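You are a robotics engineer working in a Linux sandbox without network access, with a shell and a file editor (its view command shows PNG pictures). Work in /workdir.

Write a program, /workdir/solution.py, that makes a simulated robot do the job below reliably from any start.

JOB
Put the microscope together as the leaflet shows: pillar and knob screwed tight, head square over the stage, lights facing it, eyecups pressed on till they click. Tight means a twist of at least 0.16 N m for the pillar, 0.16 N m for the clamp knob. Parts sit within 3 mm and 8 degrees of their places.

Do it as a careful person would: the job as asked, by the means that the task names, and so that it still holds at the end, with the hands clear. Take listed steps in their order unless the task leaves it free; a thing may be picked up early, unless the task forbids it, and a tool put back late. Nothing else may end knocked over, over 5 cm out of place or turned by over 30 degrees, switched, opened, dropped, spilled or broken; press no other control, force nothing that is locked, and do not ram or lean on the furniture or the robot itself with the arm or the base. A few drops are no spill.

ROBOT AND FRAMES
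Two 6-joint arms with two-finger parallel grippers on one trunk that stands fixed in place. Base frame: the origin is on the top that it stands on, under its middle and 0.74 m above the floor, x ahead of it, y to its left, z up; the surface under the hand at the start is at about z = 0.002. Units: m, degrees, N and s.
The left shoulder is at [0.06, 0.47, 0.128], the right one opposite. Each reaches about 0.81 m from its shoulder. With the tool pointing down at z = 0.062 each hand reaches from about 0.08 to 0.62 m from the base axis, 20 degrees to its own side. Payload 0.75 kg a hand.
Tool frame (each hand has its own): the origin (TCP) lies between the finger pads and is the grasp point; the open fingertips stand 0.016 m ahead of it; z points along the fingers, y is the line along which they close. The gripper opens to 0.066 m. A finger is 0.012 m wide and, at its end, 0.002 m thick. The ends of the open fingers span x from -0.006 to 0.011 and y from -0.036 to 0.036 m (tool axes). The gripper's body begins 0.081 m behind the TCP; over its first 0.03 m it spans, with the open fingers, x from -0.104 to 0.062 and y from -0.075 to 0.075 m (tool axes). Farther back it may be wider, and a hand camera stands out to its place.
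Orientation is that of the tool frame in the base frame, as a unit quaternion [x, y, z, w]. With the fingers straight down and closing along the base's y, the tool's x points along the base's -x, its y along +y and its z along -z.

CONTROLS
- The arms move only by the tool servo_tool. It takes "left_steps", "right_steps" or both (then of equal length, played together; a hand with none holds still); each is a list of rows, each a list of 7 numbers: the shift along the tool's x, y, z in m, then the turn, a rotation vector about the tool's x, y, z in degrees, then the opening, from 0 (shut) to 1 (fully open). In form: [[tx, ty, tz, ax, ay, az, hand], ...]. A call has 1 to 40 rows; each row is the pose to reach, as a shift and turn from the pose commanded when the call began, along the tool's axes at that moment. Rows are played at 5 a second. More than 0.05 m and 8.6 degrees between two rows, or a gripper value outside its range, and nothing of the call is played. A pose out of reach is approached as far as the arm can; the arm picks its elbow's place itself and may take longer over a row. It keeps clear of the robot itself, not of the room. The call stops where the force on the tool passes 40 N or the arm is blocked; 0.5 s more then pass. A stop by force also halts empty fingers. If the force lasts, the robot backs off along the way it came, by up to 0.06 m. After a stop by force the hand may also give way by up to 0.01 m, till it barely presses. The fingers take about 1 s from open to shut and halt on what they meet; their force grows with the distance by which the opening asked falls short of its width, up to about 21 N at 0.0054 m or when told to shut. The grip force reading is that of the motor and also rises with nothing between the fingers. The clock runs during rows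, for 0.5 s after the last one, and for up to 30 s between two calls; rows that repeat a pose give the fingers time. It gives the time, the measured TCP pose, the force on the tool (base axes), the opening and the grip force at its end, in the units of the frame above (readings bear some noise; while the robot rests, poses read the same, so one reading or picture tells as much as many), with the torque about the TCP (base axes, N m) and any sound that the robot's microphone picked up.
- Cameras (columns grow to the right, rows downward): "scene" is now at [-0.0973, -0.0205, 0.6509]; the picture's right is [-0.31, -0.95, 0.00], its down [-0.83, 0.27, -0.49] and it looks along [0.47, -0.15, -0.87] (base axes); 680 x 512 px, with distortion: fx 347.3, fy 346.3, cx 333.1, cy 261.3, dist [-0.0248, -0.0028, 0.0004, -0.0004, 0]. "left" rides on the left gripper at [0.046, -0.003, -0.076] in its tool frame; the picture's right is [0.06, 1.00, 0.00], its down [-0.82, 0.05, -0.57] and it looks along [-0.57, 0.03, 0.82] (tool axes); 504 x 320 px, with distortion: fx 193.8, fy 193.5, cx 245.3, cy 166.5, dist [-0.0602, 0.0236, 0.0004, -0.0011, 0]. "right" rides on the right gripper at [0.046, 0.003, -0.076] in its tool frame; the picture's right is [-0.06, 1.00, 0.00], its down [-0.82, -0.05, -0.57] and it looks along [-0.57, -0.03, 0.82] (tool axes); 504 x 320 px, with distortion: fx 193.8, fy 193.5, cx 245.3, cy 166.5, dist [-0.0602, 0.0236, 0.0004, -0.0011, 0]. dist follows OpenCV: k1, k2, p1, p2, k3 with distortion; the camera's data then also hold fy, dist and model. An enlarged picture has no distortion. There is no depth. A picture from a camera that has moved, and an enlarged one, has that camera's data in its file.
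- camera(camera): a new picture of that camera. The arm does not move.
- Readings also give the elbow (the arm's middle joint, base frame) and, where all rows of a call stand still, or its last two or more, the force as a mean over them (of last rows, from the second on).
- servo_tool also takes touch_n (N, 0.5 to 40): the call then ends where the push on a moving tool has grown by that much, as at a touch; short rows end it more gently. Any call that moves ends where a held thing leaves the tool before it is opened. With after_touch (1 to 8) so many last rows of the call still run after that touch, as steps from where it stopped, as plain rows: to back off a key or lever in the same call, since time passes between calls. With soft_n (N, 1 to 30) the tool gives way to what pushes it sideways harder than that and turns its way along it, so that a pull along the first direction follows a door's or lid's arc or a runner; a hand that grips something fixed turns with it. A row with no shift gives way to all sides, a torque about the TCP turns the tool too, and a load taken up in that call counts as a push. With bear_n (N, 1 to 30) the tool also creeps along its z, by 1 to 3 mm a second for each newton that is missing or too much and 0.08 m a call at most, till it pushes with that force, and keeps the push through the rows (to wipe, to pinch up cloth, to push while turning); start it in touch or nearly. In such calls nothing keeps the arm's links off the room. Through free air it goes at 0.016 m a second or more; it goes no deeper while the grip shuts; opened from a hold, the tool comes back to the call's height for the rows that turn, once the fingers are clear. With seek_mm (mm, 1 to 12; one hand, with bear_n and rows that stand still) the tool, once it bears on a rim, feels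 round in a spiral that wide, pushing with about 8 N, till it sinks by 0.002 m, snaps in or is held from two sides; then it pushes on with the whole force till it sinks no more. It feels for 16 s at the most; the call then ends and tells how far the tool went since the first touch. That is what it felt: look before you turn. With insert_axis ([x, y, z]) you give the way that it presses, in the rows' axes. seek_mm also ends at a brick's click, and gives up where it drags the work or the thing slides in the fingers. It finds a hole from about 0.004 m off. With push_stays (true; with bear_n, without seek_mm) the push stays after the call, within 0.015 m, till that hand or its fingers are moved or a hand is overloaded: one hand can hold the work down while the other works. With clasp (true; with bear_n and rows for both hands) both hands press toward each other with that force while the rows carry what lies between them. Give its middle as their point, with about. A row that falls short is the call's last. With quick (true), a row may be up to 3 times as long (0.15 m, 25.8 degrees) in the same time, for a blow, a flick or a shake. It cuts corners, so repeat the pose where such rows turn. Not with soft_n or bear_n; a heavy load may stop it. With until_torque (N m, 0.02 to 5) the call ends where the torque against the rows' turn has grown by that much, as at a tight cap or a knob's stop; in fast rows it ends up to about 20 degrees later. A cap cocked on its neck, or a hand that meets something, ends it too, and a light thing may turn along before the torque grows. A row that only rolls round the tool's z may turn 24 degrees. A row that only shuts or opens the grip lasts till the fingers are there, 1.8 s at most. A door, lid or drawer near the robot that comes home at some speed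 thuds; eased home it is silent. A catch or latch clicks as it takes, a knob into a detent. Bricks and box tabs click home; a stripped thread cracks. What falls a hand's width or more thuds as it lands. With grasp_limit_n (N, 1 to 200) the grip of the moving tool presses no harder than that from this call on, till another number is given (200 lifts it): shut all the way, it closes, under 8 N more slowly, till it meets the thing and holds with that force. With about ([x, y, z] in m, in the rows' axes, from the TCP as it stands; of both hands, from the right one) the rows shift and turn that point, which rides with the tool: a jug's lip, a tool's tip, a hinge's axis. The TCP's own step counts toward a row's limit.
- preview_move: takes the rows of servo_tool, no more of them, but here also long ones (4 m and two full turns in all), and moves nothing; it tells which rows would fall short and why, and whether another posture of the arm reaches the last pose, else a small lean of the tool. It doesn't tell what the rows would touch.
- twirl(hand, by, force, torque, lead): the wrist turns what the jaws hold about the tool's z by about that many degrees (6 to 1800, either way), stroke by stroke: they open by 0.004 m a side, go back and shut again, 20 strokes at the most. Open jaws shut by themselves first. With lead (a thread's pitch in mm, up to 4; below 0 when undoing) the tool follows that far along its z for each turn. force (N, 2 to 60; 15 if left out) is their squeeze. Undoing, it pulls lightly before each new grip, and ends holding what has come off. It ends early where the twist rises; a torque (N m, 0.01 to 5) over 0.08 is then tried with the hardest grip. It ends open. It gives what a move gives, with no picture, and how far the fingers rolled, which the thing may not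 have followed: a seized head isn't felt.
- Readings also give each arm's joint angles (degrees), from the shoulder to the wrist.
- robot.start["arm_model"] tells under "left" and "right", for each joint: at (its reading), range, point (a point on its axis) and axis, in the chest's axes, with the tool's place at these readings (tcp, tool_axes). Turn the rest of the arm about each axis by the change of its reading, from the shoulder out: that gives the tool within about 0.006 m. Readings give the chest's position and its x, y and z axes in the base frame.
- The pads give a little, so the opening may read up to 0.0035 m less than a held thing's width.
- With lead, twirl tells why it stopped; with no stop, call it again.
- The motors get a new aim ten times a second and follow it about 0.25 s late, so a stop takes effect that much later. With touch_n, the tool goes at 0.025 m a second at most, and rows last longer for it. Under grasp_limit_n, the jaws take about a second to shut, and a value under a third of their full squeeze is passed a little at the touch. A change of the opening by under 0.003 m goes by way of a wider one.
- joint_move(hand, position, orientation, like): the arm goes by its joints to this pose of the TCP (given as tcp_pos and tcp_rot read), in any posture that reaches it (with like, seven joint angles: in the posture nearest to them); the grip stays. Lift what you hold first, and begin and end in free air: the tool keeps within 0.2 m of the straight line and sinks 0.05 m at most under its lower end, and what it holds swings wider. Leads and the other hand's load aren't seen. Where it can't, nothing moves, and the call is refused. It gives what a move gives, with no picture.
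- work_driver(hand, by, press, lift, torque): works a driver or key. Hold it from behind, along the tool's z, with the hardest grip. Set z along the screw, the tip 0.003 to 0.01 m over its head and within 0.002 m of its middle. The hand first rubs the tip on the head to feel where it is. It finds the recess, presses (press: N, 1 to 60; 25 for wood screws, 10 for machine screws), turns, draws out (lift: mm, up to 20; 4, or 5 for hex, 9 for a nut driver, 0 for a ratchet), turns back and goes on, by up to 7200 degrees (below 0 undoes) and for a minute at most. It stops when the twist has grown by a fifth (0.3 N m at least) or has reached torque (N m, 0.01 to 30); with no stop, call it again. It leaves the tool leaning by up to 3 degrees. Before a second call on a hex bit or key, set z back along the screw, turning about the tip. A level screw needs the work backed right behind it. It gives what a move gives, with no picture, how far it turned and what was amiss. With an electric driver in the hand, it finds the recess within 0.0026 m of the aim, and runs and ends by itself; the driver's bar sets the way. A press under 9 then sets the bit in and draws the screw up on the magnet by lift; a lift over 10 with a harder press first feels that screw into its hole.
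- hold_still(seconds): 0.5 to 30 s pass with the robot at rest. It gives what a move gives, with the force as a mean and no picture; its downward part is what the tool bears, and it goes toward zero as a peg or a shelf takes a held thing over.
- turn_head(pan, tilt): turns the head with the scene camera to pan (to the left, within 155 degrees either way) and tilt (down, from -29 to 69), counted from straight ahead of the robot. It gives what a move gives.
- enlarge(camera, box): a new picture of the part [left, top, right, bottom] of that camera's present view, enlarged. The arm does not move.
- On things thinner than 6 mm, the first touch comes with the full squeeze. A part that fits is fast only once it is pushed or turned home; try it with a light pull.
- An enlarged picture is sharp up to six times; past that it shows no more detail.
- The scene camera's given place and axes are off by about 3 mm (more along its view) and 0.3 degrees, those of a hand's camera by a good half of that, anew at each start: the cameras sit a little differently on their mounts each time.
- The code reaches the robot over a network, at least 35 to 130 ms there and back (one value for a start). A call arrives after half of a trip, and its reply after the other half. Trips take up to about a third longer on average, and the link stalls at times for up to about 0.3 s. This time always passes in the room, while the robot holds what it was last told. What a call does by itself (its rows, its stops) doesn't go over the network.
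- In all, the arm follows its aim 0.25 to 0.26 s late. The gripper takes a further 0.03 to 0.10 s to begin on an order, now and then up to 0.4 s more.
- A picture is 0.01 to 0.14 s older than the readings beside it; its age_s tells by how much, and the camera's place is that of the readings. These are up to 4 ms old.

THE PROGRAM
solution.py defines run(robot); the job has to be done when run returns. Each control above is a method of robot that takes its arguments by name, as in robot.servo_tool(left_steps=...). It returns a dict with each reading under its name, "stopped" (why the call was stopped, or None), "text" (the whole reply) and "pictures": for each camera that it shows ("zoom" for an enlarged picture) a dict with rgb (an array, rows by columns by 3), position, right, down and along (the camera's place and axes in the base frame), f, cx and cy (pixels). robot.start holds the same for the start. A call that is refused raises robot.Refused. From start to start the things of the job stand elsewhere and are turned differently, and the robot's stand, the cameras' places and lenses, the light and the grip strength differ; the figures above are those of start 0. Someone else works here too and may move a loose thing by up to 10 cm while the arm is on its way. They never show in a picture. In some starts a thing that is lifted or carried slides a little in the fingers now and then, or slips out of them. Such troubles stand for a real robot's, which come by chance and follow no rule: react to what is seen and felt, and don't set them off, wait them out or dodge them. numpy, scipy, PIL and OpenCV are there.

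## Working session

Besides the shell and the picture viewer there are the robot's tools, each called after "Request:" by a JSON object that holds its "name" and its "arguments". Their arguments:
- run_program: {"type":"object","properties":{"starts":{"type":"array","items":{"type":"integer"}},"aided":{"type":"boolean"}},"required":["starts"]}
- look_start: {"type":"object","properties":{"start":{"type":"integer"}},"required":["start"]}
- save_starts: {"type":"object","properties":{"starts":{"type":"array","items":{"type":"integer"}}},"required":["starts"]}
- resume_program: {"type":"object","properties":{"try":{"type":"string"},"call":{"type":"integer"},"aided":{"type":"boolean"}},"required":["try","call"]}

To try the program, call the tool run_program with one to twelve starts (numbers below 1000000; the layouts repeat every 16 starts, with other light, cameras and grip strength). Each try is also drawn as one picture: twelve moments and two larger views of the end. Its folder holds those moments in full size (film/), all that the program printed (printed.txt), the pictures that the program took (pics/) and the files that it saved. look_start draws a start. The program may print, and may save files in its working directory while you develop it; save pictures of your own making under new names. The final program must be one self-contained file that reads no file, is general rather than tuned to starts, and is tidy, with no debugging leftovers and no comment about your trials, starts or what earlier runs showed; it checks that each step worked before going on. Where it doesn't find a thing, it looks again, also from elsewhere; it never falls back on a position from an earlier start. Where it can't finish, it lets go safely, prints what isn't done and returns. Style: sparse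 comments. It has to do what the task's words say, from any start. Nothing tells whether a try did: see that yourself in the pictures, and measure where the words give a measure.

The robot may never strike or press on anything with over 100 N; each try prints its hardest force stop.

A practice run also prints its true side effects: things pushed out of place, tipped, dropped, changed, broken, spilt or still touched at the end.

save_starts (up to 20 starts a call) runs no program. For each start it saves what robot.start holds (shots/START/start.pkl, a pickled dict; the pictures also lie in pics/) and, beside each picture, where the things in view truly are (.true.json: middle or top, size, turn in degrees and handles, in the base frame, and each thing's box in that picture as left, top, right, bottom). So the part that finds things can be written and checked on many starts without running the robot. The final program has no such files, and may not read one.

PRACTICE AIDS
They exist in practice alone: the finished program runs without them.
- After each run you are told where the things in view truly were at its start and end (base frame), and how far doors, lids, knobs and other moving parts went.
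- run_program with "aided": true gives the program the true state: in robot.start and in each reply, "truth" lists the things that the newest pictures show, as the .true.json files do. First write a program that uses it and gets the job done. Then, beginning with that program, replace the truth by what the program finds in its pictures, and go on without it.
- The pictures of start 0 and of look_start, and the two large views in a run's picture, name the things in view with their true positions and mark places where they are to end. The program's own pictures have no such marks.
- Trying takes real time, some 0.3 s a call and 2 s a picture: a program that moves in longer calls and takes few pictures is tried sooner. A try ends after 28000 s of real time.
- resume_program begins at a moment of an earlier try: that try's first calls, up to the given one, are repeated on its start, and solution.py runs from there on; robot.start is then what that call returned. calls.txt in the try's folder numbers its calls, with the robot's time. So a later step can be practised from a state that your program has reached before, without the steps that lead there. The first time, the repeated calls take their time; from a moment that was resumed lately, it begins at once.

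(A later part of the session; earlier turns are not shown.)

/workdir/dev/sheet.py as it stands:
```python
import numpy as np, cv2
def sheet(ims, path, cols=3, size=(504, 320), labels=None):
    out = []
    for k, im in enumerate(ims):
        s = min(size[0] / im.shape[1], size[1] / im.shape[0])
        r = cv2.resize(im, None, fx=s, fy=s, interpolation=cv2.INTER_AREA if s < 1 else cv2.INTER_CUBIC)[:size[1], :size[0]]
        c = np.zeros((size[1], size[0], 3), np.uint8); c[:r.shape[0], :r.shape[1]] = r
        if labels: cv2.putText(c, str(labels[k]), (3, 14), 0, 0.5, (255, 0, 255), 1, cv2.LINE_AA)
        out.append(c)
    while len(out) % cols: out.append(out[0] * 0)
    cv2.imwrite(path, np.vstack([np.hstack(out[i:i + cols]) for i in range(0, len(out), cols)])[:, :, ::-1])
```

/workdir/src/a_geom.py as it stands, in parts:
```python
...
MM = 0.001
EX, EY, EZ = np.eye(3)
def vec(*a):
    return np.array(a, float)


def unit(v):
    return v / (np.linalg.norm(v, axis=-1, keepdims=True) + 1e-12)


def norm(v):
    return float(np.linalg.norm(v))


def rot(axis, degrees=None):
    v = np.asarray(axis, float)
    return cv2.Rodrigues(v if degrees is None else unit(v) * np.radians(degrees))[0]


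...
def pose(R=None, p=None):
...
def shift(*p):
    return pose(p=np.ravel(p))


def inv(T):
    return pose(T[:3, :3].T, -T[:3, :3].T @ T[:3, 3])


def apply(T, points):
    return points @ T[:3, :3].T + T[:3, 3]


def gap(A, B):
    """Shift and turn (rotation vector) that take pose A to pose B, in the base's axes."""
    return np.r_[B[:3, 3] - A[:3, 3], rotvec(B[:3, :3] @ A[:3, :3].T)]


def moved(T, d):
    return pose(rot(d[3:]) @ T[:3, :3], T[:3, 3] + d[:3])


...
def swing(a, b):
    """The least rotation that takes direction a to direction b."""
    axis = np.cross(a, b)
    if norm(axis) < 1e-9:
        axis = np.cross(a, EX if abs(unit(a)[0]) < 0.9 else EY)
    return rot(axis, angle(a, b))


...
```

View /tmp/g_goose.png

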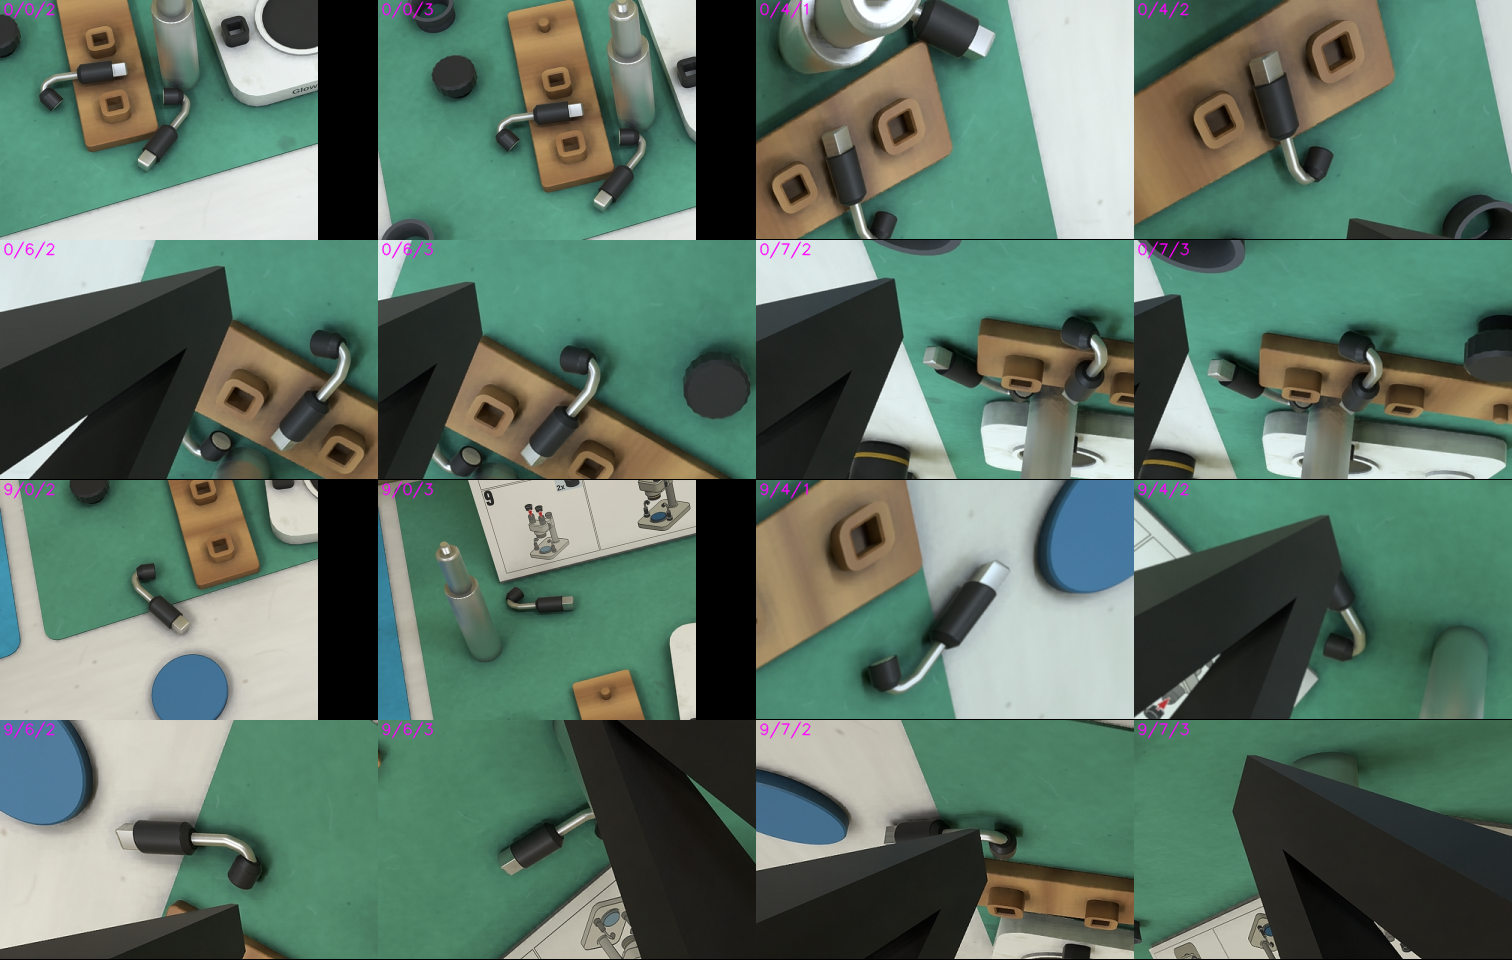

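View /tmp/g_focus.png

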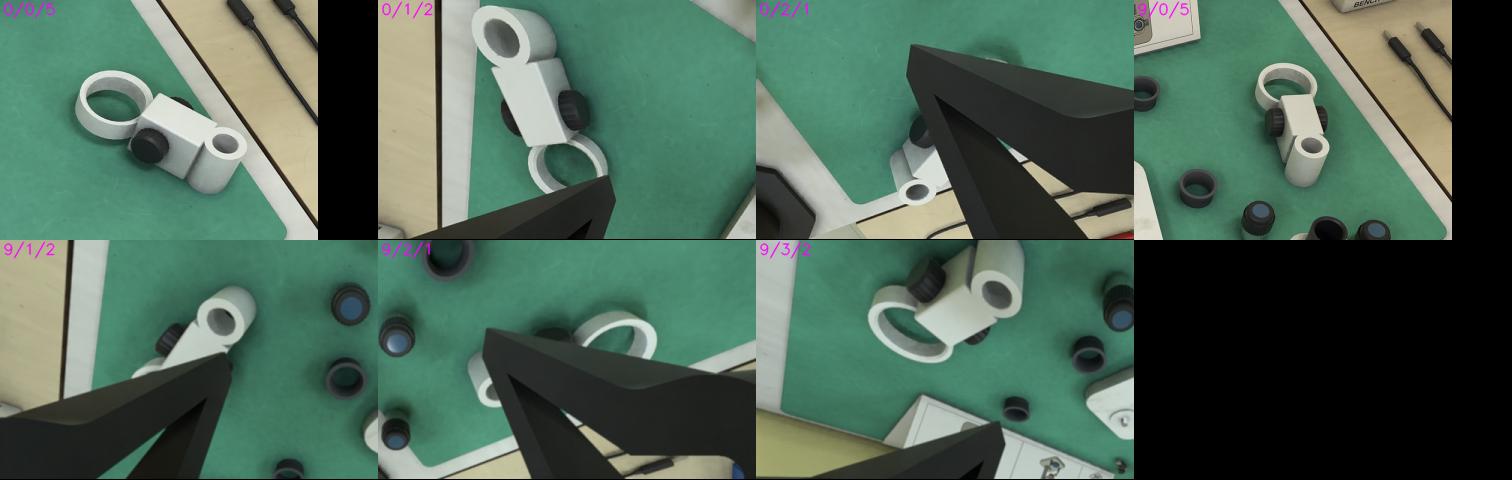

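View /tmp/g_microscope_head.png

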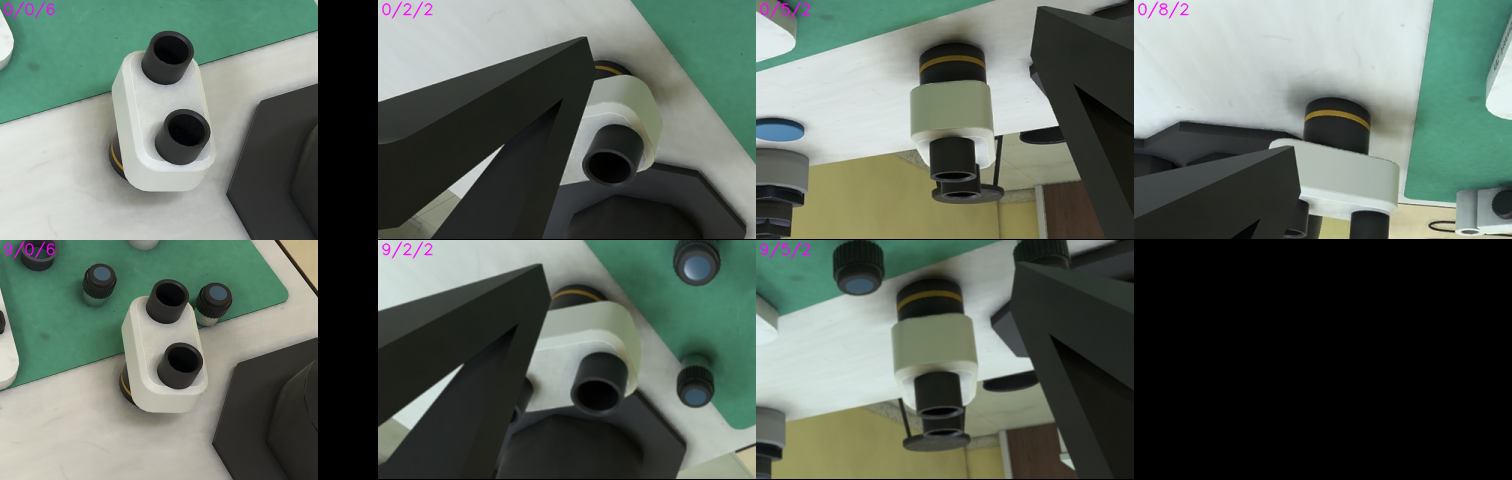

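```bash
cd /workdir; cat > /tmp/v.py <<'EOF'
import sys; sys.path.insert(0,'/workdir/dev')
from sheet import *
import pickle
D={s:pickle.load(open(f'/workdir/runs/004_start{s}/data.pkl','rb'))['log'] for s in (0,9)}
ims=[];lab=[]
for s in D:
  for i,e in enumerate(D[s]):
    for j,(p,n) in enumerate(zip(e['pics'],e['names'])):
        if n[:4] in('eyep','eyec','clam','stag','pill') and i>0:
            im=p['rgb'].astype(float)
            ims.append((255*(im/255)**0.7).astype(np.uint8)); lab.append(f'{s}/{i}/{j}')
sheet(ims[:42],'/tmp/a.png',6,(252,160),lab)
EOF
python3 /tmp/v.py
```

```text
(no output)
```

View /tmp/a.png

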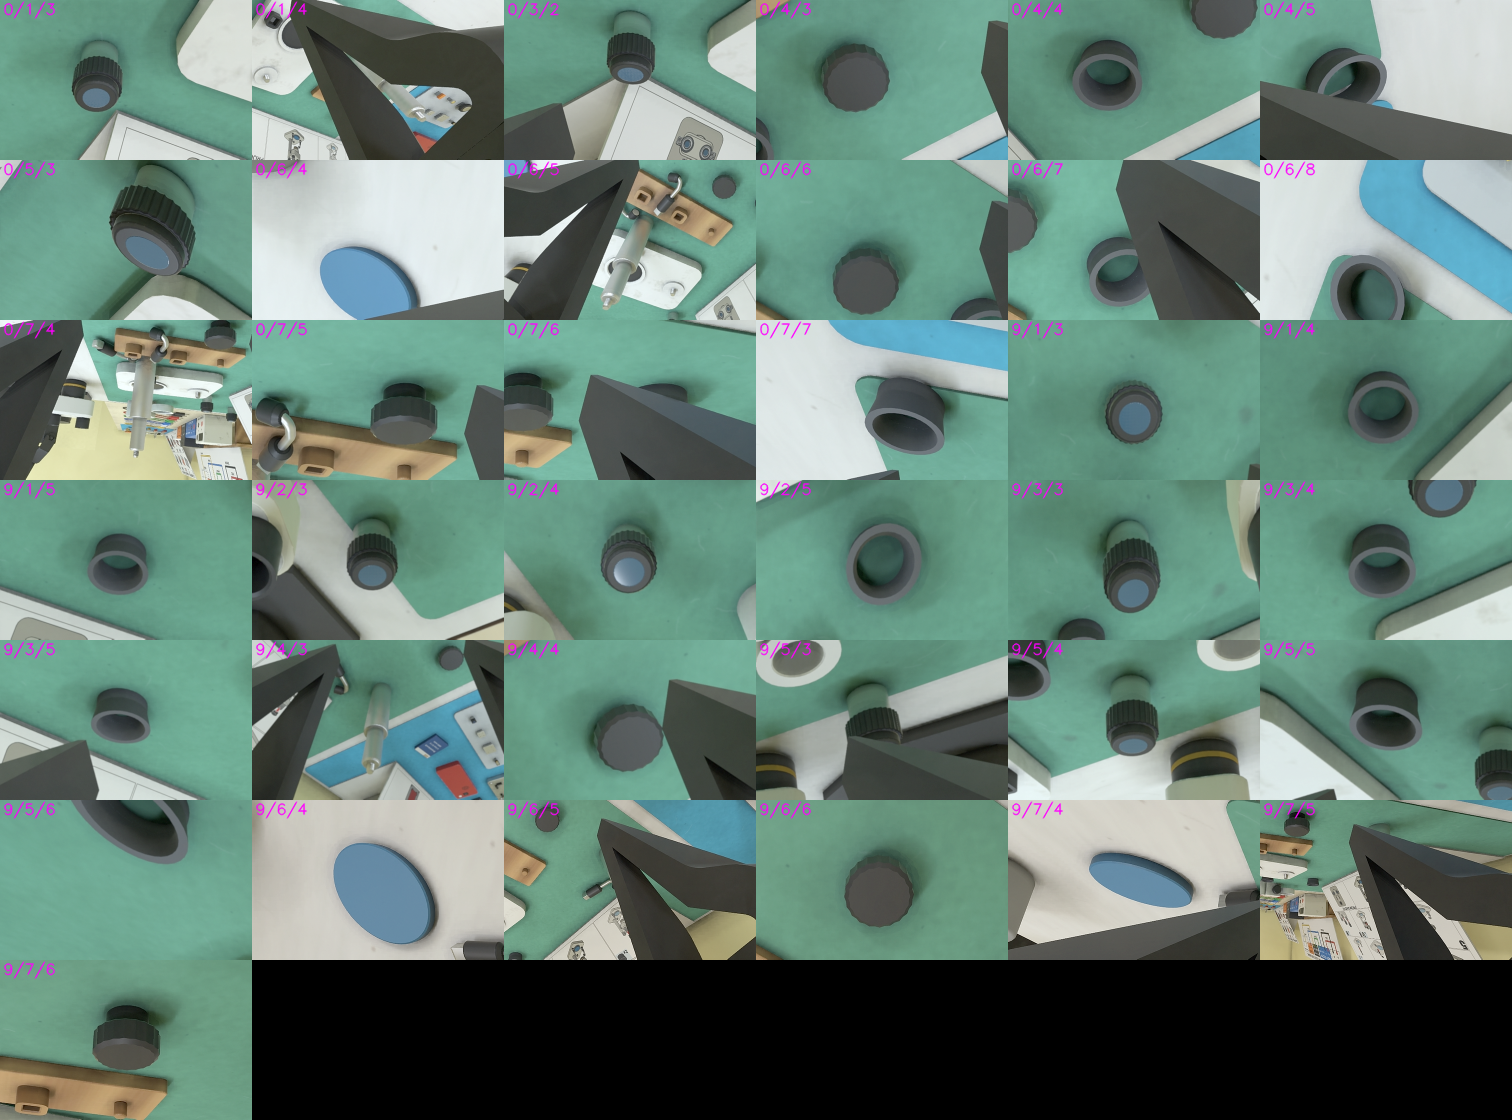

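```bash
cd /workdir; cat > /tmp/ortho.py <<'EOF'
import sys; sys.path.insert(0,'/workdir/dev')
from sheet import *
import pickle
exec(open('/workdir/src/a_geom.py').read())
D={s:pickle.load(open(f'/workdir/runs/004_start{s}/data.pkl','rb')) for s in (0,9)}
def ortho(p,c,yaw,z,half,res,step=10):
    g=np.arange(-half[0],half[0],res); h=np.arange(half[1],-half[1],-res)
    X,Y=np.meshgrid(g,h)
    P=np.stack([X,Y,0*X],-1)*MM@rot(EZ,yaw).T+[c[0],c[1],z]
    C=(P-p['position'])@np.array([p['right'],p['down'],p['along']]).T
    im=cv2.remap(p['rgb'],(C[...,0]/C[...,2]*p['f']+p['cx']).astype('f'),(C[...,1]/C[...,2]*p['f']+p['cy']).astype('f'),cv2.INTER_CUBIC)
    im=(255*(im/255)**.7).astype(np.uint8)
    for x in range(-200,200,step):
        for y in range(-200,200,step):
            cv2.circle(im,(int(round((x+half[0])/res)),int(round((half[1]-y)/res))),2 if x==0 or y==0 else 1,(255,0,0),-1)
    return im
L=D[0]['log'][0]; T=D[0]['truth']
a=ortho(L['pics'][1],T[0]['centre'],-90,0.02,(85,105),0.25)
b=ortho(L['pics'][5],T[4]['centre'],123,0.047,(50,105),0.25)
T=D[9]['truth']; L=D[9]['log'][0]
c=ortho(L['pics'][2],T[1]['centre'],0,0.009,(45,42),0.2)
d=ortho(L['pics'][6],T[5]['centre'],-20+90,0.103,(45,42+0),0.2)
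cv2.imwrite('/tmp/a.png',np.hstack([a,b,np.vstack([c,d])])[:,:,::-1])
EOF
python3 /tmp/ortho.py
```

```text
(no output)
```

View /tmp/a.png

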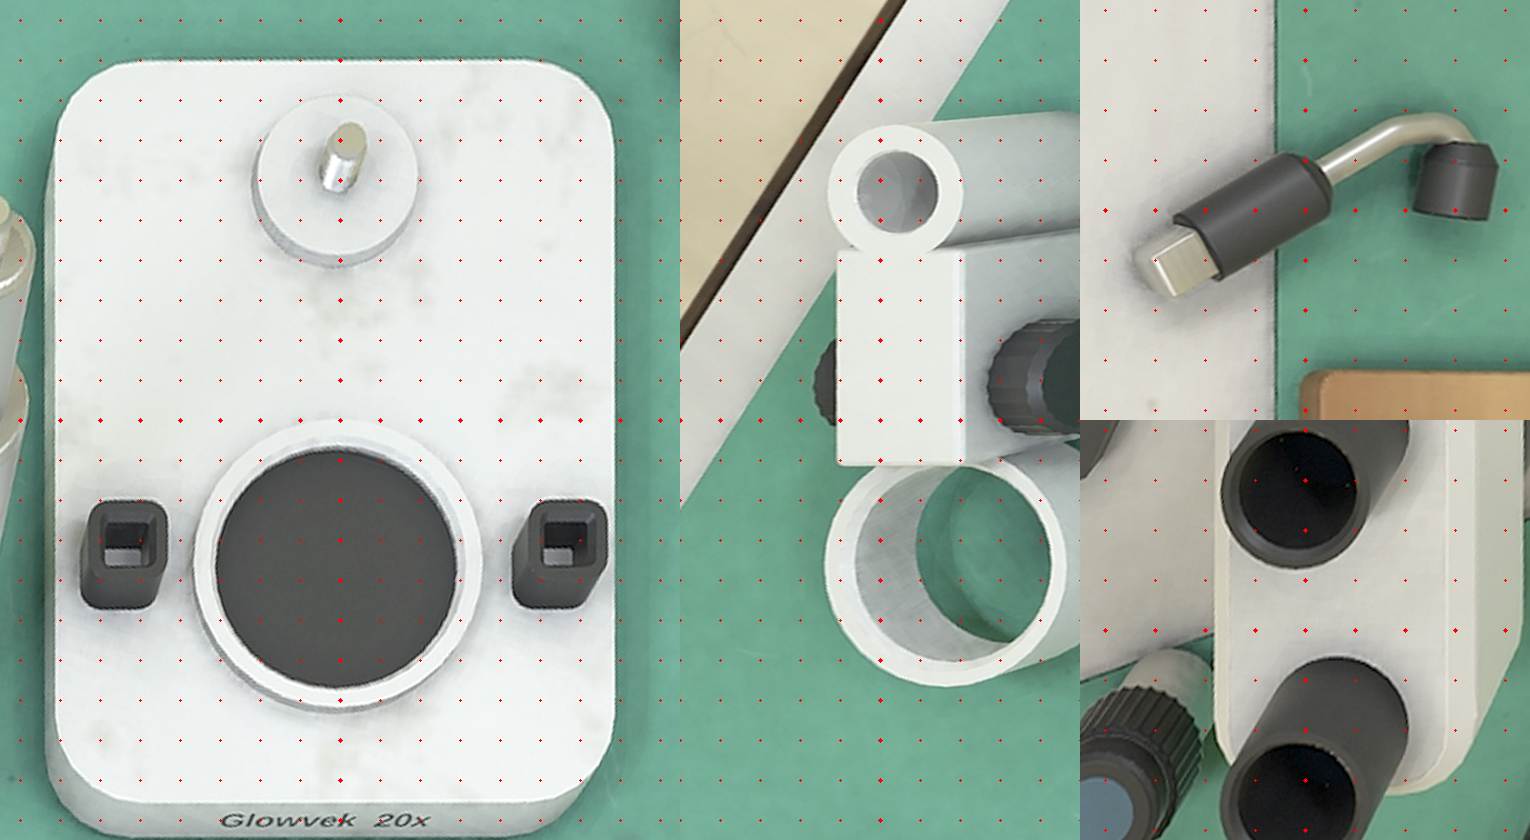

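```bash
cd /workdir; cat > src/c_mesh.py <<'EOF'


# ---------------------------------------------------------------- shapes

BLACK, BLUE, STEEL, WHITE, GOLD, WOOD, ROBOT, NOTHING = range(8)


def piece(profile, colour, at=None, half=(0, 0), sides=32):
    """The surface that a profile of (r, z) points in mm sweeps round an axis, or round a rectangle."""
    if any(half):
        arc = np.linspace(0, 90, sides // 4 + 1)
        turn = np.radians(np.concatenate([arc + 90 * k for k in range(4)]))
        corner = np.repeat([[1, 1], [-1, 1], [-1, -1], [1, -1]], len(arc), 0) * vec(*half)
    else:
        turn = np.linspace(0, 2 * np.pi, sides, endpoint=False)
        corner = np.zeros((sides, 2))
    outward = np.column_stack([np.cos(turn), np.sin(turn)])
    rings = np.array([np.column_stack([(corner + r * outward) * (r != 0), 0 * turn + z]) for r, z in profile])
    if at is not None:
        rings = apply(at, rings)
    return rings * MM, np.broadcast_to(colour, len(profile) - 1)


def rod(a, b, r, colour, sides=12):
    a, b = vec(*a), vec(*b)
    return piece([(0, 0), (r, 0), (r, norm(b - a)), (0, norm(b - a))], colour, pose(swing(EZ, b - a), a), sides=sides)


def block(low, high, colour):
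    middle, size = (vec(*low) + high) / 2, np.abs(vec(*high) - low) / 2
    return piece([(0, -size[2]), (0.01, -size[2]), (0.01, size[2]), (0, size[2])], colour, shift(middle), size[:2], 4)


class Mesh:
    def __init__(self, *pieces):
        points, quads, colours, edges, self.groups = [], [], [], [], []
        v0 = f0 = 0
        for rings, colour in pieces:
            m, n = rings.shape[:2]
            v = v0 + np.arange(m * n).reshape(m, n)
            f = f0 + np.arange((m - 1) * n).reshape(m - 1, n)
            w = np.roll(v, -1, 1)
            points.append(rings.reshape(-1, 3))
            quads.append(np.stack([v[:-1], w[:-1], w[1:], v[1:]], -1).reshape(-1, 4))
            colours.append(np.repeat(colour, n))
            one = np.ones_like(f)
            edges.append(np.stack([v[:-1], w[:-1], np.roll(f, 1, 0), f, one], -1).reshape(-1, 5))
            edges.append(np.stack([v[:-1], v[1:], np.roll(f, 1, 1), f, 0 * one], -1).reshape(-1, 5))
            self.groups.append(slice(f0, f0 + f.size))
            v0, f0 = v0 + v.size, f0 + f.size
        self.points, self.quads, self.colours = map(np.concatenate, (points, quads, colours))
        q = self.corners = self.points[self.quads]
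        cross = np.cross(q[:, 2] - q[:, 0], q[:, 3] - q[:, 1])
        self.areas = np.linalg.norm(cross, axis=1) / 2
        self.normals = cross / (2 * self.areas[:, None] + 1e-30)
        e = np.concatenate(edges)
        self.edges = e = e[np.linalg.norm(self.points[e[:, 0]] - self.points[e[:, 1]], axis=1) > 0.05 * MM]
        bend = np.sum(self.normals[e[:, 2]] * self.normals[e[:, 3]], 1)
        self.sharp = (bend < 0.8) | (self.colours[e[:, 2]] != self.colours[e[:, 3]])
        self.balls = []
        for g in self.groups:
            p = q[g].reshape(-1, 3)
            middle = (p.min(0) + p.max(0)) / 2
            self.balls.append((middle, np.linalg.norm(p - middle, axis=1).max()))
        self.middle = (self.points.min(0) + self.points.max(0)) / 2
        self.radius = np.linalg.norm(self.points - self.middle, axis=1).max()

    def facing(self, eye):
        return np.sum(self.normals * (eye - self.corners[:, 0]), 1) > 0

    def cast(self, eye, rays):
        """Distance to the first face along each unit ray, and that face's number."""
        depth, face = np.full(len(rays), np.inf), np.zeros(len(rays), int)
        front = self.facing(eye)
        for group, (middle, radius) in zip(self.groups, self.balls):
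            to = middle - eye
            near = np.flatnonzero(to @ to - np.maximum(rays @ to, 0) ** 2 < radius ** 2)
            faces = group.start + np.flatnonzero(front[group])
            if not len(near) or not len(faces):
                continue
            q = self.corners[faces] - eye
            walls = np.cross(q, np.roll(q, -1, 1))
            d = rays[near]
            inside = d @ walls[:, 0].T <= 1e-15
            for k in (1, 2, 3):
                inside &= d @ walls[:, k].T <= 1e-15
            i, j = np.nonzero(inside)
            n = self.normals[faces[j]]
            t = np.sum(n * q[j, 0], 1) / np.minimum(np.sum(n * d[i], 1), -1e-9)
            order = np.argsort(-t)
            order = order[t[order] < depth[near[i[order]]]]
            depth[near[i[order]]], face[near[i[order]]] = t[order], faces[j[order]]
        return depth, face

    def outline(self, eye):
        front = self.facing(eye)
        a, b = front[self.edges[:, 2]], front[self.edges[:, 3]]
        return self.edges[(a != b) | (a & b & self.sharp), :2]


class Body:
    """A rigid thing or a camera, placed on its parent or else in the base frame."""

    def __init__(self, mesh=None, local=None, parent=None, kind=None):
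        self.mesh, self.parent, self.kind = mesh, parent, kind
        self.local = np.eye(4) if local is None else local

    @property
    def T(self):
        return self.local if self.parent is None else self.parent.T @ self.local

    @T.setter
    def T(self, T):
        self.local = T if self.parent is None else inv(self.parent.T) @ T

    @property
    def middle(self):
        return apply(self.T, self.mesh.middle)

    def attach(self, parent):
        T = self.T
        self.parent = parent
        self.T = T

    def rides_on(self, other):
        return self is other or (self.parent is not None and self.parent.rides_on(other))


def cast(bodies, eye, rays):
    """Distance, colour, normal and body number of what each ray meets first."""
    depth, colour = np.full(len(rays), np.inf), np.full(len(rays), NOTHING)
    normal, who = np.zeros((len(rays), 3)), np.full(len(rays), -1)
    for k, body in enumerate(bodies):
        T, mesh = body.T, body.mesh
        to = apply(T, mesh.middle) - eye
        near = np.flatnonzero(to @ to - np.maximum(rays @ to, 0) ** 2 < mesh.radius ** 2)
        if len(near):
            t, face = mesh.cast(apply(inv(T), eye), rays[near] @ T[:3, :3])
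            first = t < depth[near]
            i, face = near[first], face[first]
            depth[i], colour[i], normal[i], who[i] = t[first], mesh.colours[face], mesh.normals[face] @ T[:3, :3].T, k
    return depth, colour, normal, who
EOF
cat > src/e_view.py <<'EOF'


# ---------------------------------------------------------------- pictures

def ramp(x, zero, one):
    return np.clip((x - zero) / (one - zero), 0, 1)


def camera_pose(picture):
    u, _, vt = np.linalg.svd(np.column_stack([picture['right'], picture['down'], picture['along']]))
    return pose(u @ vt, picture['position'])


def white_of(picture):
    rgb = picture['rgb'][::3, ::3].reshape(-1, 3).astype(float)
    grey = rgb[np.ptp(rgb, axis=1) < 0.17 * rgb.max(1)]
    level_ = grey.sum(1)
    return np.median(grey[level_ > 0.85 * np.percentile(level_, 97)], axis=0)


def likeness(rgb):
    """How well white-balanced colours fit each of the materials, from 0 to 1."""
    r, g, b = rgb[..., 0], rgb[..., 1], rgb[..., 2]
    high, low = np.maximum(np.maximum(r, g), b), np.minimum(np.minimum(r, g), b)
    tint = (high - low) / (high + 0.1)
    black = ramp(high, 0.58, 0.36) * ramp(high - low, 0.15, 0.07)
    blue = ramp((b - r) / (b + 0.1), 0.1, 0.22) * ramp((b - g) / (b + 0.1), 0.0, 0.08)
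    steel = ramp(high, 0.15, 0.3) * (0.4 + 0.6 * ramp(tint, 0.5, 0.3))
    white = ramp(high, 0.3, 0.5) * ramp(tint, 0.4, 0.25)
    gold = ramp((r - b) / (r + 0.1), 0.2, 0.35)
    return np.stack([black, blue, steel, white, gold, gold, black, np.ones_like(r)], -1)


class View:
    """A white-balanced picture without distortion, and the camera that took it."""

    def __init__(self, picture, camera, white):
        rgb = picture['rgb']
        self.camera, self.f, self.centre = camera, picture['f'], vec(picture['cx'], picture['cy'])
        if picture.get('dist') is not None:
            K = np.array([[self.f, 0, self.centre[0]], [0, picture.get('fy', self.f), self.centre[1]], [0, 0, 1]])
            square = K.copy()
            square[1, 1] = self.f
            rgb = cv2.undistort(rgb, K, np.asarray(picture['dist'], float), None, square)
        self.rgb = cv2.GaussianBlur((rgb / white).astype(np.float32), (0, 0), 0.7)
        self.size = vec(rgb.shape[1], rgb.shape[0])

    @property
    def eye(self):
        return self.camera.T[:3, 3]

    def project(self, points):
        c = apply(inv(self.camera.T), points)
        return self.centre + self.f * c[..., :2] / np.maximum(c[..., 2:], 1e-3)

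    def rays(self, pixels):
        xy = (pixels - self.centre) / self.f
        return unit(np.concatenate([xy, np.ones_like(xy[..., :1])], -1)) @ self.camera.T[:3, :3].T

    def shows(self, pixels, border=3):
        return np.all((pixels >= border) & (pixels < self.size - 1 - border), -1)

    def sample(self, pixels):
        p = pixels.astype(np.float32)
        return cv2.remap(self.rgb, p[..., 0], p[..., 1], cv2.INTER_LINEAR, borderMode=cv2.BORDER_REPLICATE)

    def scale(self, point):
        """Pixels to the metre at that point."""
        return self.f / max(apply(inv(self.camera.T), point)[2], 0.02)


class Outline:
    """Points on the edges of a body that a view should show, with the material on either side."""

    def __init__(self, view, body, others=(), spacing=6.0, most=350):
        self.view, self.body = view, body
        T, eye, mesh = body.T, view.eye, body.mesh
        edges = mesh.outline(apply(inv(T), eye))
        ends = apply(T, mesh.points[edges])
        pixels = view.project(ends)
        ahead = np.all((ends - eye) @ view.camera.T[:3, 2] > 0.01, 1)
        ahead &= np.all((pixels.max(1) > 0) & (pixels.min(1) < view.size), 1)
        along = pixels[:, 1] - pixels[:, 0]
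        length = np.minimum(np.linalg.norm(along, axis=1), view.size[0]) * ahead
        total = np.r_[0, np.cumsum(length)]
        marks = np.arange(0.5, total[-1], max(spacing, total[-1] / most))
        k = np.searchsorted(total, marks) - 1
        share = ((marks - total[k]) / length[k])[:, None]
        points = ends[k, 0] * (1 - share) + ends[k, 1] * share
        at, normal = view.project(points), unit(along[k]) @ np.array([[0, 1], [-1, 0]])
        bodies = [body] + [b for b in others if b is not body]
        rays = view.rays(np.concatenate([at, at - 1.5 * normal, at + 1.5 * normal]))
        depth, colour, face, who = (a.reshape((3, -1) + a.shape[1:]) for a in cast(bodies, eye, rays))
        distance = np.linalg.norm(points - eye, axis=1)
        keep = view.shows(at) & (depth[0] > distance - 0.6 * MM)
        keep &= np.all((who[1:] <= 0) | (depth[1:] > distance - 3 * MM), 0)
        same = colour[1] == colour[2]
        with np.errstate(invalid='ignore'):
            smooth = (np.sum(face[1] * face[2], 1) > 0.85) & (np.abs(depth[1] - depth[2]) < 3 * MM)
        keep &= ~(same & (smooth | (colour[1] == NOTHING)))
        self.edges, self.share = edges[k][keep], share[keep]
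        self.local, self.at, self.normal = apply(inv(T), points[keep]), at[keep], normal[keep]
        self.sides = np.where(colour[1:, keep] == ROBOT, BLACK, colour[1:, keep])
        self.faint = self.sides[0] == self.sides[1]

    def search(self, reach):
        """Finds up to four likely edges along each point's normal."""
        steps = np.arange(-int(reach) - 4, int(reach) + 5)
        n = len(self.at)
        self.offsets, self.weights = np.zeros((n, 4)), np.zeros((n, 4))
        if not n:
            return
        line = self.at[:, None] + steps[:, None] * self.normal[:, None]
        side = self.normal[:, None, ::-1] * vec(-1.2, 1.2)
        rgb = (self.view.sample(line - side) + self.view.sample(line) + self.view.sample(line + side)) / 3
        slope = np.linalg.norm(rgb[:, 2:] - rgb[:, :-2], axis=2)
        before, here, after = slope[:, 1:-3], slope[:, 2:-2], slope[:, 3:-1]
        i, j = np.nonzero((here > before) & (here >= after) & self.view.shows(line[:, 3:-3], 1))
        a, b = (rgb[i, j] + rgb[i, j + 1]) / 2, (rgb[i, j + 5] + rgb[i, j + 6]) / 2
        weight = np.zeros(here.shape)
        weight[i, j] = edge_weight(a, b, here[i, j], self.sides[0][i], self.sides[1][i])
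        offset = steps[3:-3] + 0.5 * (before - after) / np.minimum(before - 2 * here + after, -1e-6)
        best = np.argsort(-weight * np.exp(-0.3 * (steps[3:-3] / reach) ** 2), 1)[:, :4]
        self.offsets, self.weights = np.take_along_axis(offset, best, 1), np.take_along_axis(weight, best, 1)

    def match(self, width):
        """Each point's way to its edge in pixels, and the trust in it."""
        now = np.sum((self.view.project(apply(self.body.T, self.local)) - self.at) * self.normal, 1)
        way = self.offsets - now[:, None]
        w = self.weights ** 2 * np.exp(-0.5 * (way / width) ** 2)
        total = w.sum(1)
        return (w * way).sum(1) / (total + 1e-9), total / (total + 0.15) * np.where(self.faint, 0.4, 1)

    def support(self, width):
        """How many of the clear edge points were found, and how many there are."""
        return ramp(self.match(width)[1][~self.faint], 0.1, 0.6).sum(), int((~self.faint).sum())


def edge_weight(a, b, slope, first, second):
    k = np.arange(len(a))
    like_a, like_b = likeness(a), likeness(b)
    same = first == second
    contrast = slope / (0.25 + (a + b).mean(1) / 2)
    weight = ramp(contrast, 0.015, np.where(same, 0.15, 0.25)) ** 0.7
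    weight *= (0.1 + 0.9 * like_a[k, first]) * (0.1 + 0.9 * like_b[k, second])
    rise = (b - a).mean(1) / (slope + 1e-6)
    dark = (first == BLACK) * 1.0 - (second == BLACK)
    weight *= np.where(dark == 0, 1, ramp(rise * dark, -0.1, 0.25))
    for material in (BLACK, BLUE):
        weight *= 1 - 0.6 * ~same * ((first == material) * like_b[:, material] + (second == material) * like_a[:, material])
    return weight


def slopes(outline, bodies):
    """Pixels that each outline point moves along its normal, for a shift and turn of each body."""
    view = outline.view
    C = view.camera.T
    points = apply(outline.body.T, outline.local)
    c = apply(inv(C), points)
    n = outline.normal
    g = np.column_stack([n, -np.sum(n * c[:, :2], 1) / c[:, 2]]) * (view.f / c[:, 2:]) @ C[:3, :3].T
    J = np.zeros((len(points), 6 * len(bodies)))
    for k, body in enumerate(bodies):
        sign = outline.body.rides_on(body) * 1.0 - view.camera.rides_on(body)
        if sign:
            J[:, 6 * k:6 * k + 6] = sign * np.column_stack([g, np.cross(points - body.T[:3, 3], g)])
    return J, g


def doubt(mm, degrees, axes=None):
    """Information matrix of a pose known to so many mm and degrees, along the given axes."""
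    sigma = np.r_[np.broadcast_to(mm, 3) * MM, np.radians(np.broadcast_to(degrees, 3))]
    A = np.kron(np.eye(2), np.eye(3) if axes is None else axes[:3, :3])
    return A @ np.diag(sigma ** -2.0) @ A.T


def fit(views, bodies, free, others=(), reaches=(6, 2.5, 1.2), priors=None, most=350):
    """Moves the free bodies (a dict of their information matrices) till the outlines lie on the pictures' edges.

    Reaches are in mm. Returns, for each body and view, the points found and the points expected."""
    movers = list(free)
    start = {b: (priors or {}).get(b, b.local) for b in movers}
    scene = list(bodies) + [b for b in others if b not in bodies]
    for reach in reaches:
        outlines = [Outline(v, b, scene, most=most) for v in views for b in bodies]
        for o in outlines:
            o.scale = o.view.scale(o.body.middle) * MM
            o.reach = float(np.clip(reach * o.scale, 3, 70))
            o.search(o.reach)
        for width in (0.6, 0.5, 0.4, 0.3, 0.25, 0.2):
            H, rhs = np.zeros((6 * len(movers),) * 2), np.zeros(6 * len(movers))
            for k, b in enumerate(movers):
                s = slice(6 * k, 6 * k + 6)
                H[s, s] = free[b]
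                rhs[s] = free[b] @ gap(b.T, start[b] if b.parent is None else b.parent.T @ start[b])
            for o in outlines:
                if len(o.at):
                    blur = max(width * o.reach, 0.9)
                    way, trust = o.match(blur)
                    J = slopes(o, movers)[0]
                    w = trust / (1.0 + (0.3 * o.scale) ** 2 + (0.7 * blur) ** 2)
                    H += J.T @ (J * w[:, None])
                    rhs += J.T @ (w * way)
            step = np.linalg.solve(H, rhs) if movers else ()
            locals_ = []
            for k, b in enumerate(movers):
                T = moved(b.T, step[6 * k:6 * k + 6])
                locals_.append(T if b.parent is None else inv(b.parent.T) @ T)
            for b, local in zip(movers, locals_):
                b.local = local
    return {(o.body, o.view): o.support(max(1.2, 0.35 * o.scale)) for o in outlines}


def share_found(support, body, view=None, slack=3):
    pairs = [s for (b, v), s in support.items() if b is body and view in (None, v)]
    return sum(s[0] for s in pairs) / (sum(s[1] for s in pairs) + slack)
EOF
cat > dev/models.py <<'EOF'
P0 = dict(
 b_h=16, b_r=22, b_y=-35, b_sy=60, ring_o=36, ring_i=31, ring_c=32, ring_z=20, disc_z=16.3, so_x=54, so_o=10, so_z=28, so_i=5.4, so_c=7, so_cz=26, so_f=16.2, so_r=4.5,
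 boss_r=20, boss_z=21, stud_r=4, stud_z=33,
 pl_c=1.0, pl_r=30,
 l_p=5, l_z0=10, l_r=8, l_z1=34, l_z2=37, l_r2=5.5, l_n=3, l_z3=52, l_x4=3, l_z4=61, l_x5=9, l_z5=66, l_x6=14, l_z6=66, l_hx=11, l_hz=66, l_ha=120, l_hl=14, l_hr=7.5, l_hr0=5.5, l_hl0=3,
 p_r=15, p_z=100, p_r2=9.7, p_z2=140, p_r3=4, p_z3=148, p_c=1,
 k_sy=95, k_so=17, k_si=10.3, k_h=45, k_ro=31, k_ri=25, k_rz=18, k_bx=16, k_b0=28, k_b1=80, k_bz=44, k_ky=48, k_kz=22, k_kr=14, k_kx=28,
 h_r=24, h_z0=42, h_g0=10, h_g1=15, h_x=48, h_y=27.5, h_cr=12, h_z1=78, h_z2=81, h_c=3, h_tx=28, h_ty=0.01, h_tr=15, h_ti=11.8, h_tc=13, h_tcz=101,
 e_r=11.4, e_z0=16, e_kr=15, e_z1=32, e_tr=13, e_tz=38, e_t2=11.5, e_lr=8, e_h=40,
 n_r=10, n_z=9, n_R=16.8, n_z1=21, n_R1=15.5,
 c_r=16.5, c_z=11, c_R=18.5, c_I=15.3, c_i=13.5, c_h=19,
)
def models(P):
    g = type('P', (), P)
    M = {}
    sock = lambda x: piece([(g.so_r, g.b_h), (g.so_r, g.so_z), (g.so_r - g.so_o + g.so_c, g.so_z)], BLACK, shift(x, g.b_y, 0), (g.so_o - g.so_r,) * 2, 12)
    def socket(x):
        rings, c = piece([(g.so_r, g.b_h), (g.so_r, g.so_z)], BLACK, shift(x, g.b_y, 0), (g.so_o - g.so_r,) * 2, 12)
        inner = [piece([(0.02, z), (0.02, z)], BLACK, shift(x, g.b_y, 0), (h, h), 12)[0][0] for h, z in ((g.so_c, g.so_z), (g.so_i, g.so_cz), (g.so_i, g.b_h))]
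        return np.concatenate([rings, inner]), [BLACK] * 4
    M['base'] = Mesh(piece([(0, 0), (g.b_r, 0), (g.b_r, g.b_h), (0, g.b_h)], WHITE, None, (70 - g.b_r, 93 - g.b_r), 16),
        piece([(g.ring_o, g.b_h), (g.ring_o, g.ring_z), (g.ring_c, g.ring_z), (g.ring_i, g.ring_z - 1), (g.ring_i, g.disc_z), (0, g.disc_z)], [WHITE] * 4 + [BLACK], shift(0, g.b_y, 0)),
        socket(g.so_x), socket(-g.so_x),
        piece([(g.boss_r, g.b_h), (g.boss_r, g.boss_z), (g.stud_r, g.boss_z), (g.stud_r, g.stud_z), (0, g.stud_z)], [WHITE, WHITE, STEEL, STEEL], shift(0, g.b_sy, 0), sides=24))
    M['plate'] = Mesh(piece([(0, 0), (g.pl_r, 0), (g.pl_r, 8 - g.pl_c), (g.pl_r - g.pl_c, 8), (0, 8)], BLUE, sides=48))
    neck = [(0, 0, g.l_z2), (0, 0, g.l_z3), (g.l_x4, 0, g.l_z4), (g.l_x5, 0, g.l_z5), (g.l_x6, 0, g.l_z6)]
    M['light'] = Mesh(block((-g.l_p, -g.l_p, 0), (g.l_p, g.l_p, g.l_z0), STEEL),
        piece([(0, g.l_z0), (g.l_r, g.l_z0), (g.l_r, g.l_z1), (g.l_r2, g.l_z2), (0, g.l_z2)], BLACK, sides=24),
        *[rod(a, b, g.l_n, STEEL) for a, b in zip(neck, neck[1:])],
        piece([(0, 0), (g.l_hr0, 0), (g.l_hr, g.l_hl0), (g.l_hr, g.l_hl), (g.l_hr - 2, g.l_hl), (0, g.l_hl)], [BLACK] * 4 + [STEEL], pose(rot(EY, g.l_ha), (g.l_hx, 0, g.l_hz)), sides=24))
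    M['pillar'] = Mesh(piece([(0, 0), (g.p_r, 0), (g.p_r, g.p_z - g.p_c), (g.p_r - g.p_c, g.p_z), (g.p_r2, g.p_z), (g.p_r2, g.p_z2 - g.p_c), (g.p_r2 - g.p_c, g.p_z2), (g.p_r3, g.p_z2), (g.p_r3, g.p_z3), (0, g.p_z3)], STEEL))
    M['bracket'] = Mesh(piece([(g.k_si, 0), (g.k_so, 0), (g.k_so, g.k_h), (g.k_si, g.k_h), (g.k_si, 0)], WHITE, shift(0, g.k_sy, 0)),
        piece([(g.k_ri, 0), (g.k_ro, 0), (g.k_ro, g.k_rz), (g.k_ri, g.k_rz), (g.k_ri, 0)], WHITE),
        block((-g.k_bx, g.k_b0, 0), (g.k_bx, g.k_b1, g.k_bz), WHITE),
        *[rod((s * g.k_bx, g.k_ky, g.k_kz), (s * g.k_kx, g.k_ky, g.k_kz), g.k_kr, BLACK, 24) for s in (-1, 1)])
    M['head'] = Mesh(piece([(0, 0), (g.h_r, 0), (g.h_r, g.h_g0), (g.h_r, g.h_g1), (g.h_r, g.h_z0)], [BLACK, BLACK, GOLD, BLACK]),
        piece([(0, g.h_z0), (g.h_cr, g.h_z0), (g.h_cr, g.h_z1), (g.h_cr - g.h_c, g.h_z2), (0, g.h_z2)], WHITE, None, (g.h_x - g.h_cr, g.h_y - g.h_cr), 16),
        *[piece([(g.h_tr, g.h_z2), (g.h_tr, 103), (g.h_tc, 103), (g.h_ti, g.h_tcz), (g.h_ti, g.h_z2 + 1), (0, g.h_z2 + 1)], BLACK, shift(s * g.h_tx, g.h_ty, 0)) for s in (-1, 1)])
    M['eyepiece'] = Mesh(piece([(0, 0), (g.e_r, 0), (g.e_r, g.e_z0), (g.e_kr, g.e_z0), (g.e_kr, g.e_z1), (g.e_tr, g.e_z1), (g.e_tr, g.e_tz), (g.e_t2, g.e_h), (g.e_lr, g.e_h), (0, g.e_h)], [STEEL] * 2 + [BLACK] * 6 + [BLUE]))
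    M['knob'] = Mesh(piece([(0, 0), (g.n_r, 0), (g.n_r, g.n_z), (g.n_R, g.n_z), (g.n_R, g.n_z1), (g.n_R1, 23), (0, 23)], BLACK))
    M['eyecup'] = Mesh(piece([(g.c_i, 0), (g.c_r, 0), (g.c_r, g.c_z), (g.c_R, g.c_h), (g.c_I, g.c_h), (g.c_i, g.c_z), (g.c_i, 0)], BLACK))
    return M
EOF
cat > dev/lib.py <<'EOF'
import sys, pickle, json, glob, os, time
sys.path.insert(0, '/workdir/dev')
from sheet import sheet
for f in ('a_geom', 'b_kin', 'c_mesh', 'e_view'):
    exec(open(f'/workdir/src/{f}.py').read())
np.set_printoptions(precision=2, suppress=True, linewidth=170)
def draw(view, bodies, others=(), crop=None, k=2, gamma=0.7):
    im = (np.clip(view.rgb * 0.85, 0, 1) ** gamma * 255).astype(np.uint8)
    im = cv2.resize(im, None, fx=k, fy=k, interpolation=cv2.INTER_CUBIC)
    for b in bodies:
        o = Outline(view, b, list(bodies) + list(others), spacing=4, most=1500)
        o.search(3)
        for p, t, fa in zip(o.at, o.match(1.2)[1], o.faint):
            cv2.circle(im, tuple(np.round(((p + .5) * k - .5) * 16).astype(int)), 14, ((0, 255, 255) if fa else (0, 255, 0)) if t > .25 else ((255, 0, 255) if fa else (255, 0, 0)), -1, cv2.LINE_AA, 4)
    if crop is not None:
        p = view.project(apply(crop.T, crop.mesh.points)) * k
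        lo = np.maximum(p.min(0) - 15 * k, 0).astype(int); hi = np.maximum(p.max(0) + 15 * k, lo + 5).astype(int)
        c = im[lo[1]:hi[1], lo[0]:hi[0]]
        im = c if c.size else im
    return im
EOF
cat > /tmp/t1.py <<'EOF'
exec(open('/workdir/dev/lib.py').read()); exec(open('/workdir/dev/models.py').read())
M=models(P0)
KIND={'microscope base':'base','gooseneck light':'light','stage plate':'plate','focus bracket':'bracket','microscope head':'head','eyepiece':'eyepiece','pillar':'pillar','clamp knob':'knob','eyecup':'eyecup'}
D=pickle.load(open('/workdir/runs/004_start9/data.pkl','rb'))
e=D['log'][0]; w=white_of(e['pics'][0]); print(w)
cam=Body(None,camera_pose(e['pics'][0]))
ims=[]
for t,p in zip(D['truth'],e['pics'][1:]):
    k=KIND[t['name']]; m=M[k]; v=View(p,cam,w)
    best=None
    Rs=[rot(EZ,t['yaw'])] if t['tilt']<20 else [rot(EZ,t['yaw']+s)@rot(EX,s) for s in(90,-90)]+[rot(EZ,t['yaw']+s+180)@rot(EX,s) for s in(90,-90)]+[rot(EZ,t['yaw']+s)@rot(EX,u) for s in (0,180) for u in(90,-90)]
    for R in Rs:
        b=Body(m,pose(R,t['centre']-R@m.middle)); t0=time.time()
        s=fit([v],[b],{b:doubt((8,8,1),(1,1,5) if t['tilt']<20 else 10)},reaches=(9,5,2.5,1.2))
        sc=share_found(s,b)
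        if best is None or sc>best[0]: best=(sc,b)
    b=best[1]
    print(k,round(best[0],2),(b.middle-t['centre'])*1000,round(time.time()-t0,2))
    ims.append(draw(v,[b],crop=b))
sheet(ims,'/tmp/a.png',4,(378,330))
EOF
python3 /tmp/t1.py
```

```text
[205. 202. 188.]
base 0.97 [ 3.55 -2.93  3.52] 0.04
light 0.81 [ 4.55 -1.88 -1.65] 0.03
light 0.94 [ 7.62 -1.52 -3.04] 0.02
plate 0.97 [ 3.69 -1.84  0.31] 0.03
bracket 0.58 [ 7.5  -6.82 -1.71] 0.03
head 0.6 [ 3.   -2.37 -0.12] 0.04
eyepiece 0.78 [ 4.26 -3.91 -0.31] 0.02
eyepiece 0.78 [ 4.14 -3.95 -0.12] 0.02
pillar 0.84 [ 4.39 -2.53  0.39] 0.03
knob 0.94 [ 4.75 -2.21 -0.29] 0.02
eyecup 0.67 [ 4.18 -3.71  0.75] 0.02
eyecup 0.72 [ 5.5  -3.59  0.43] 0.02
```

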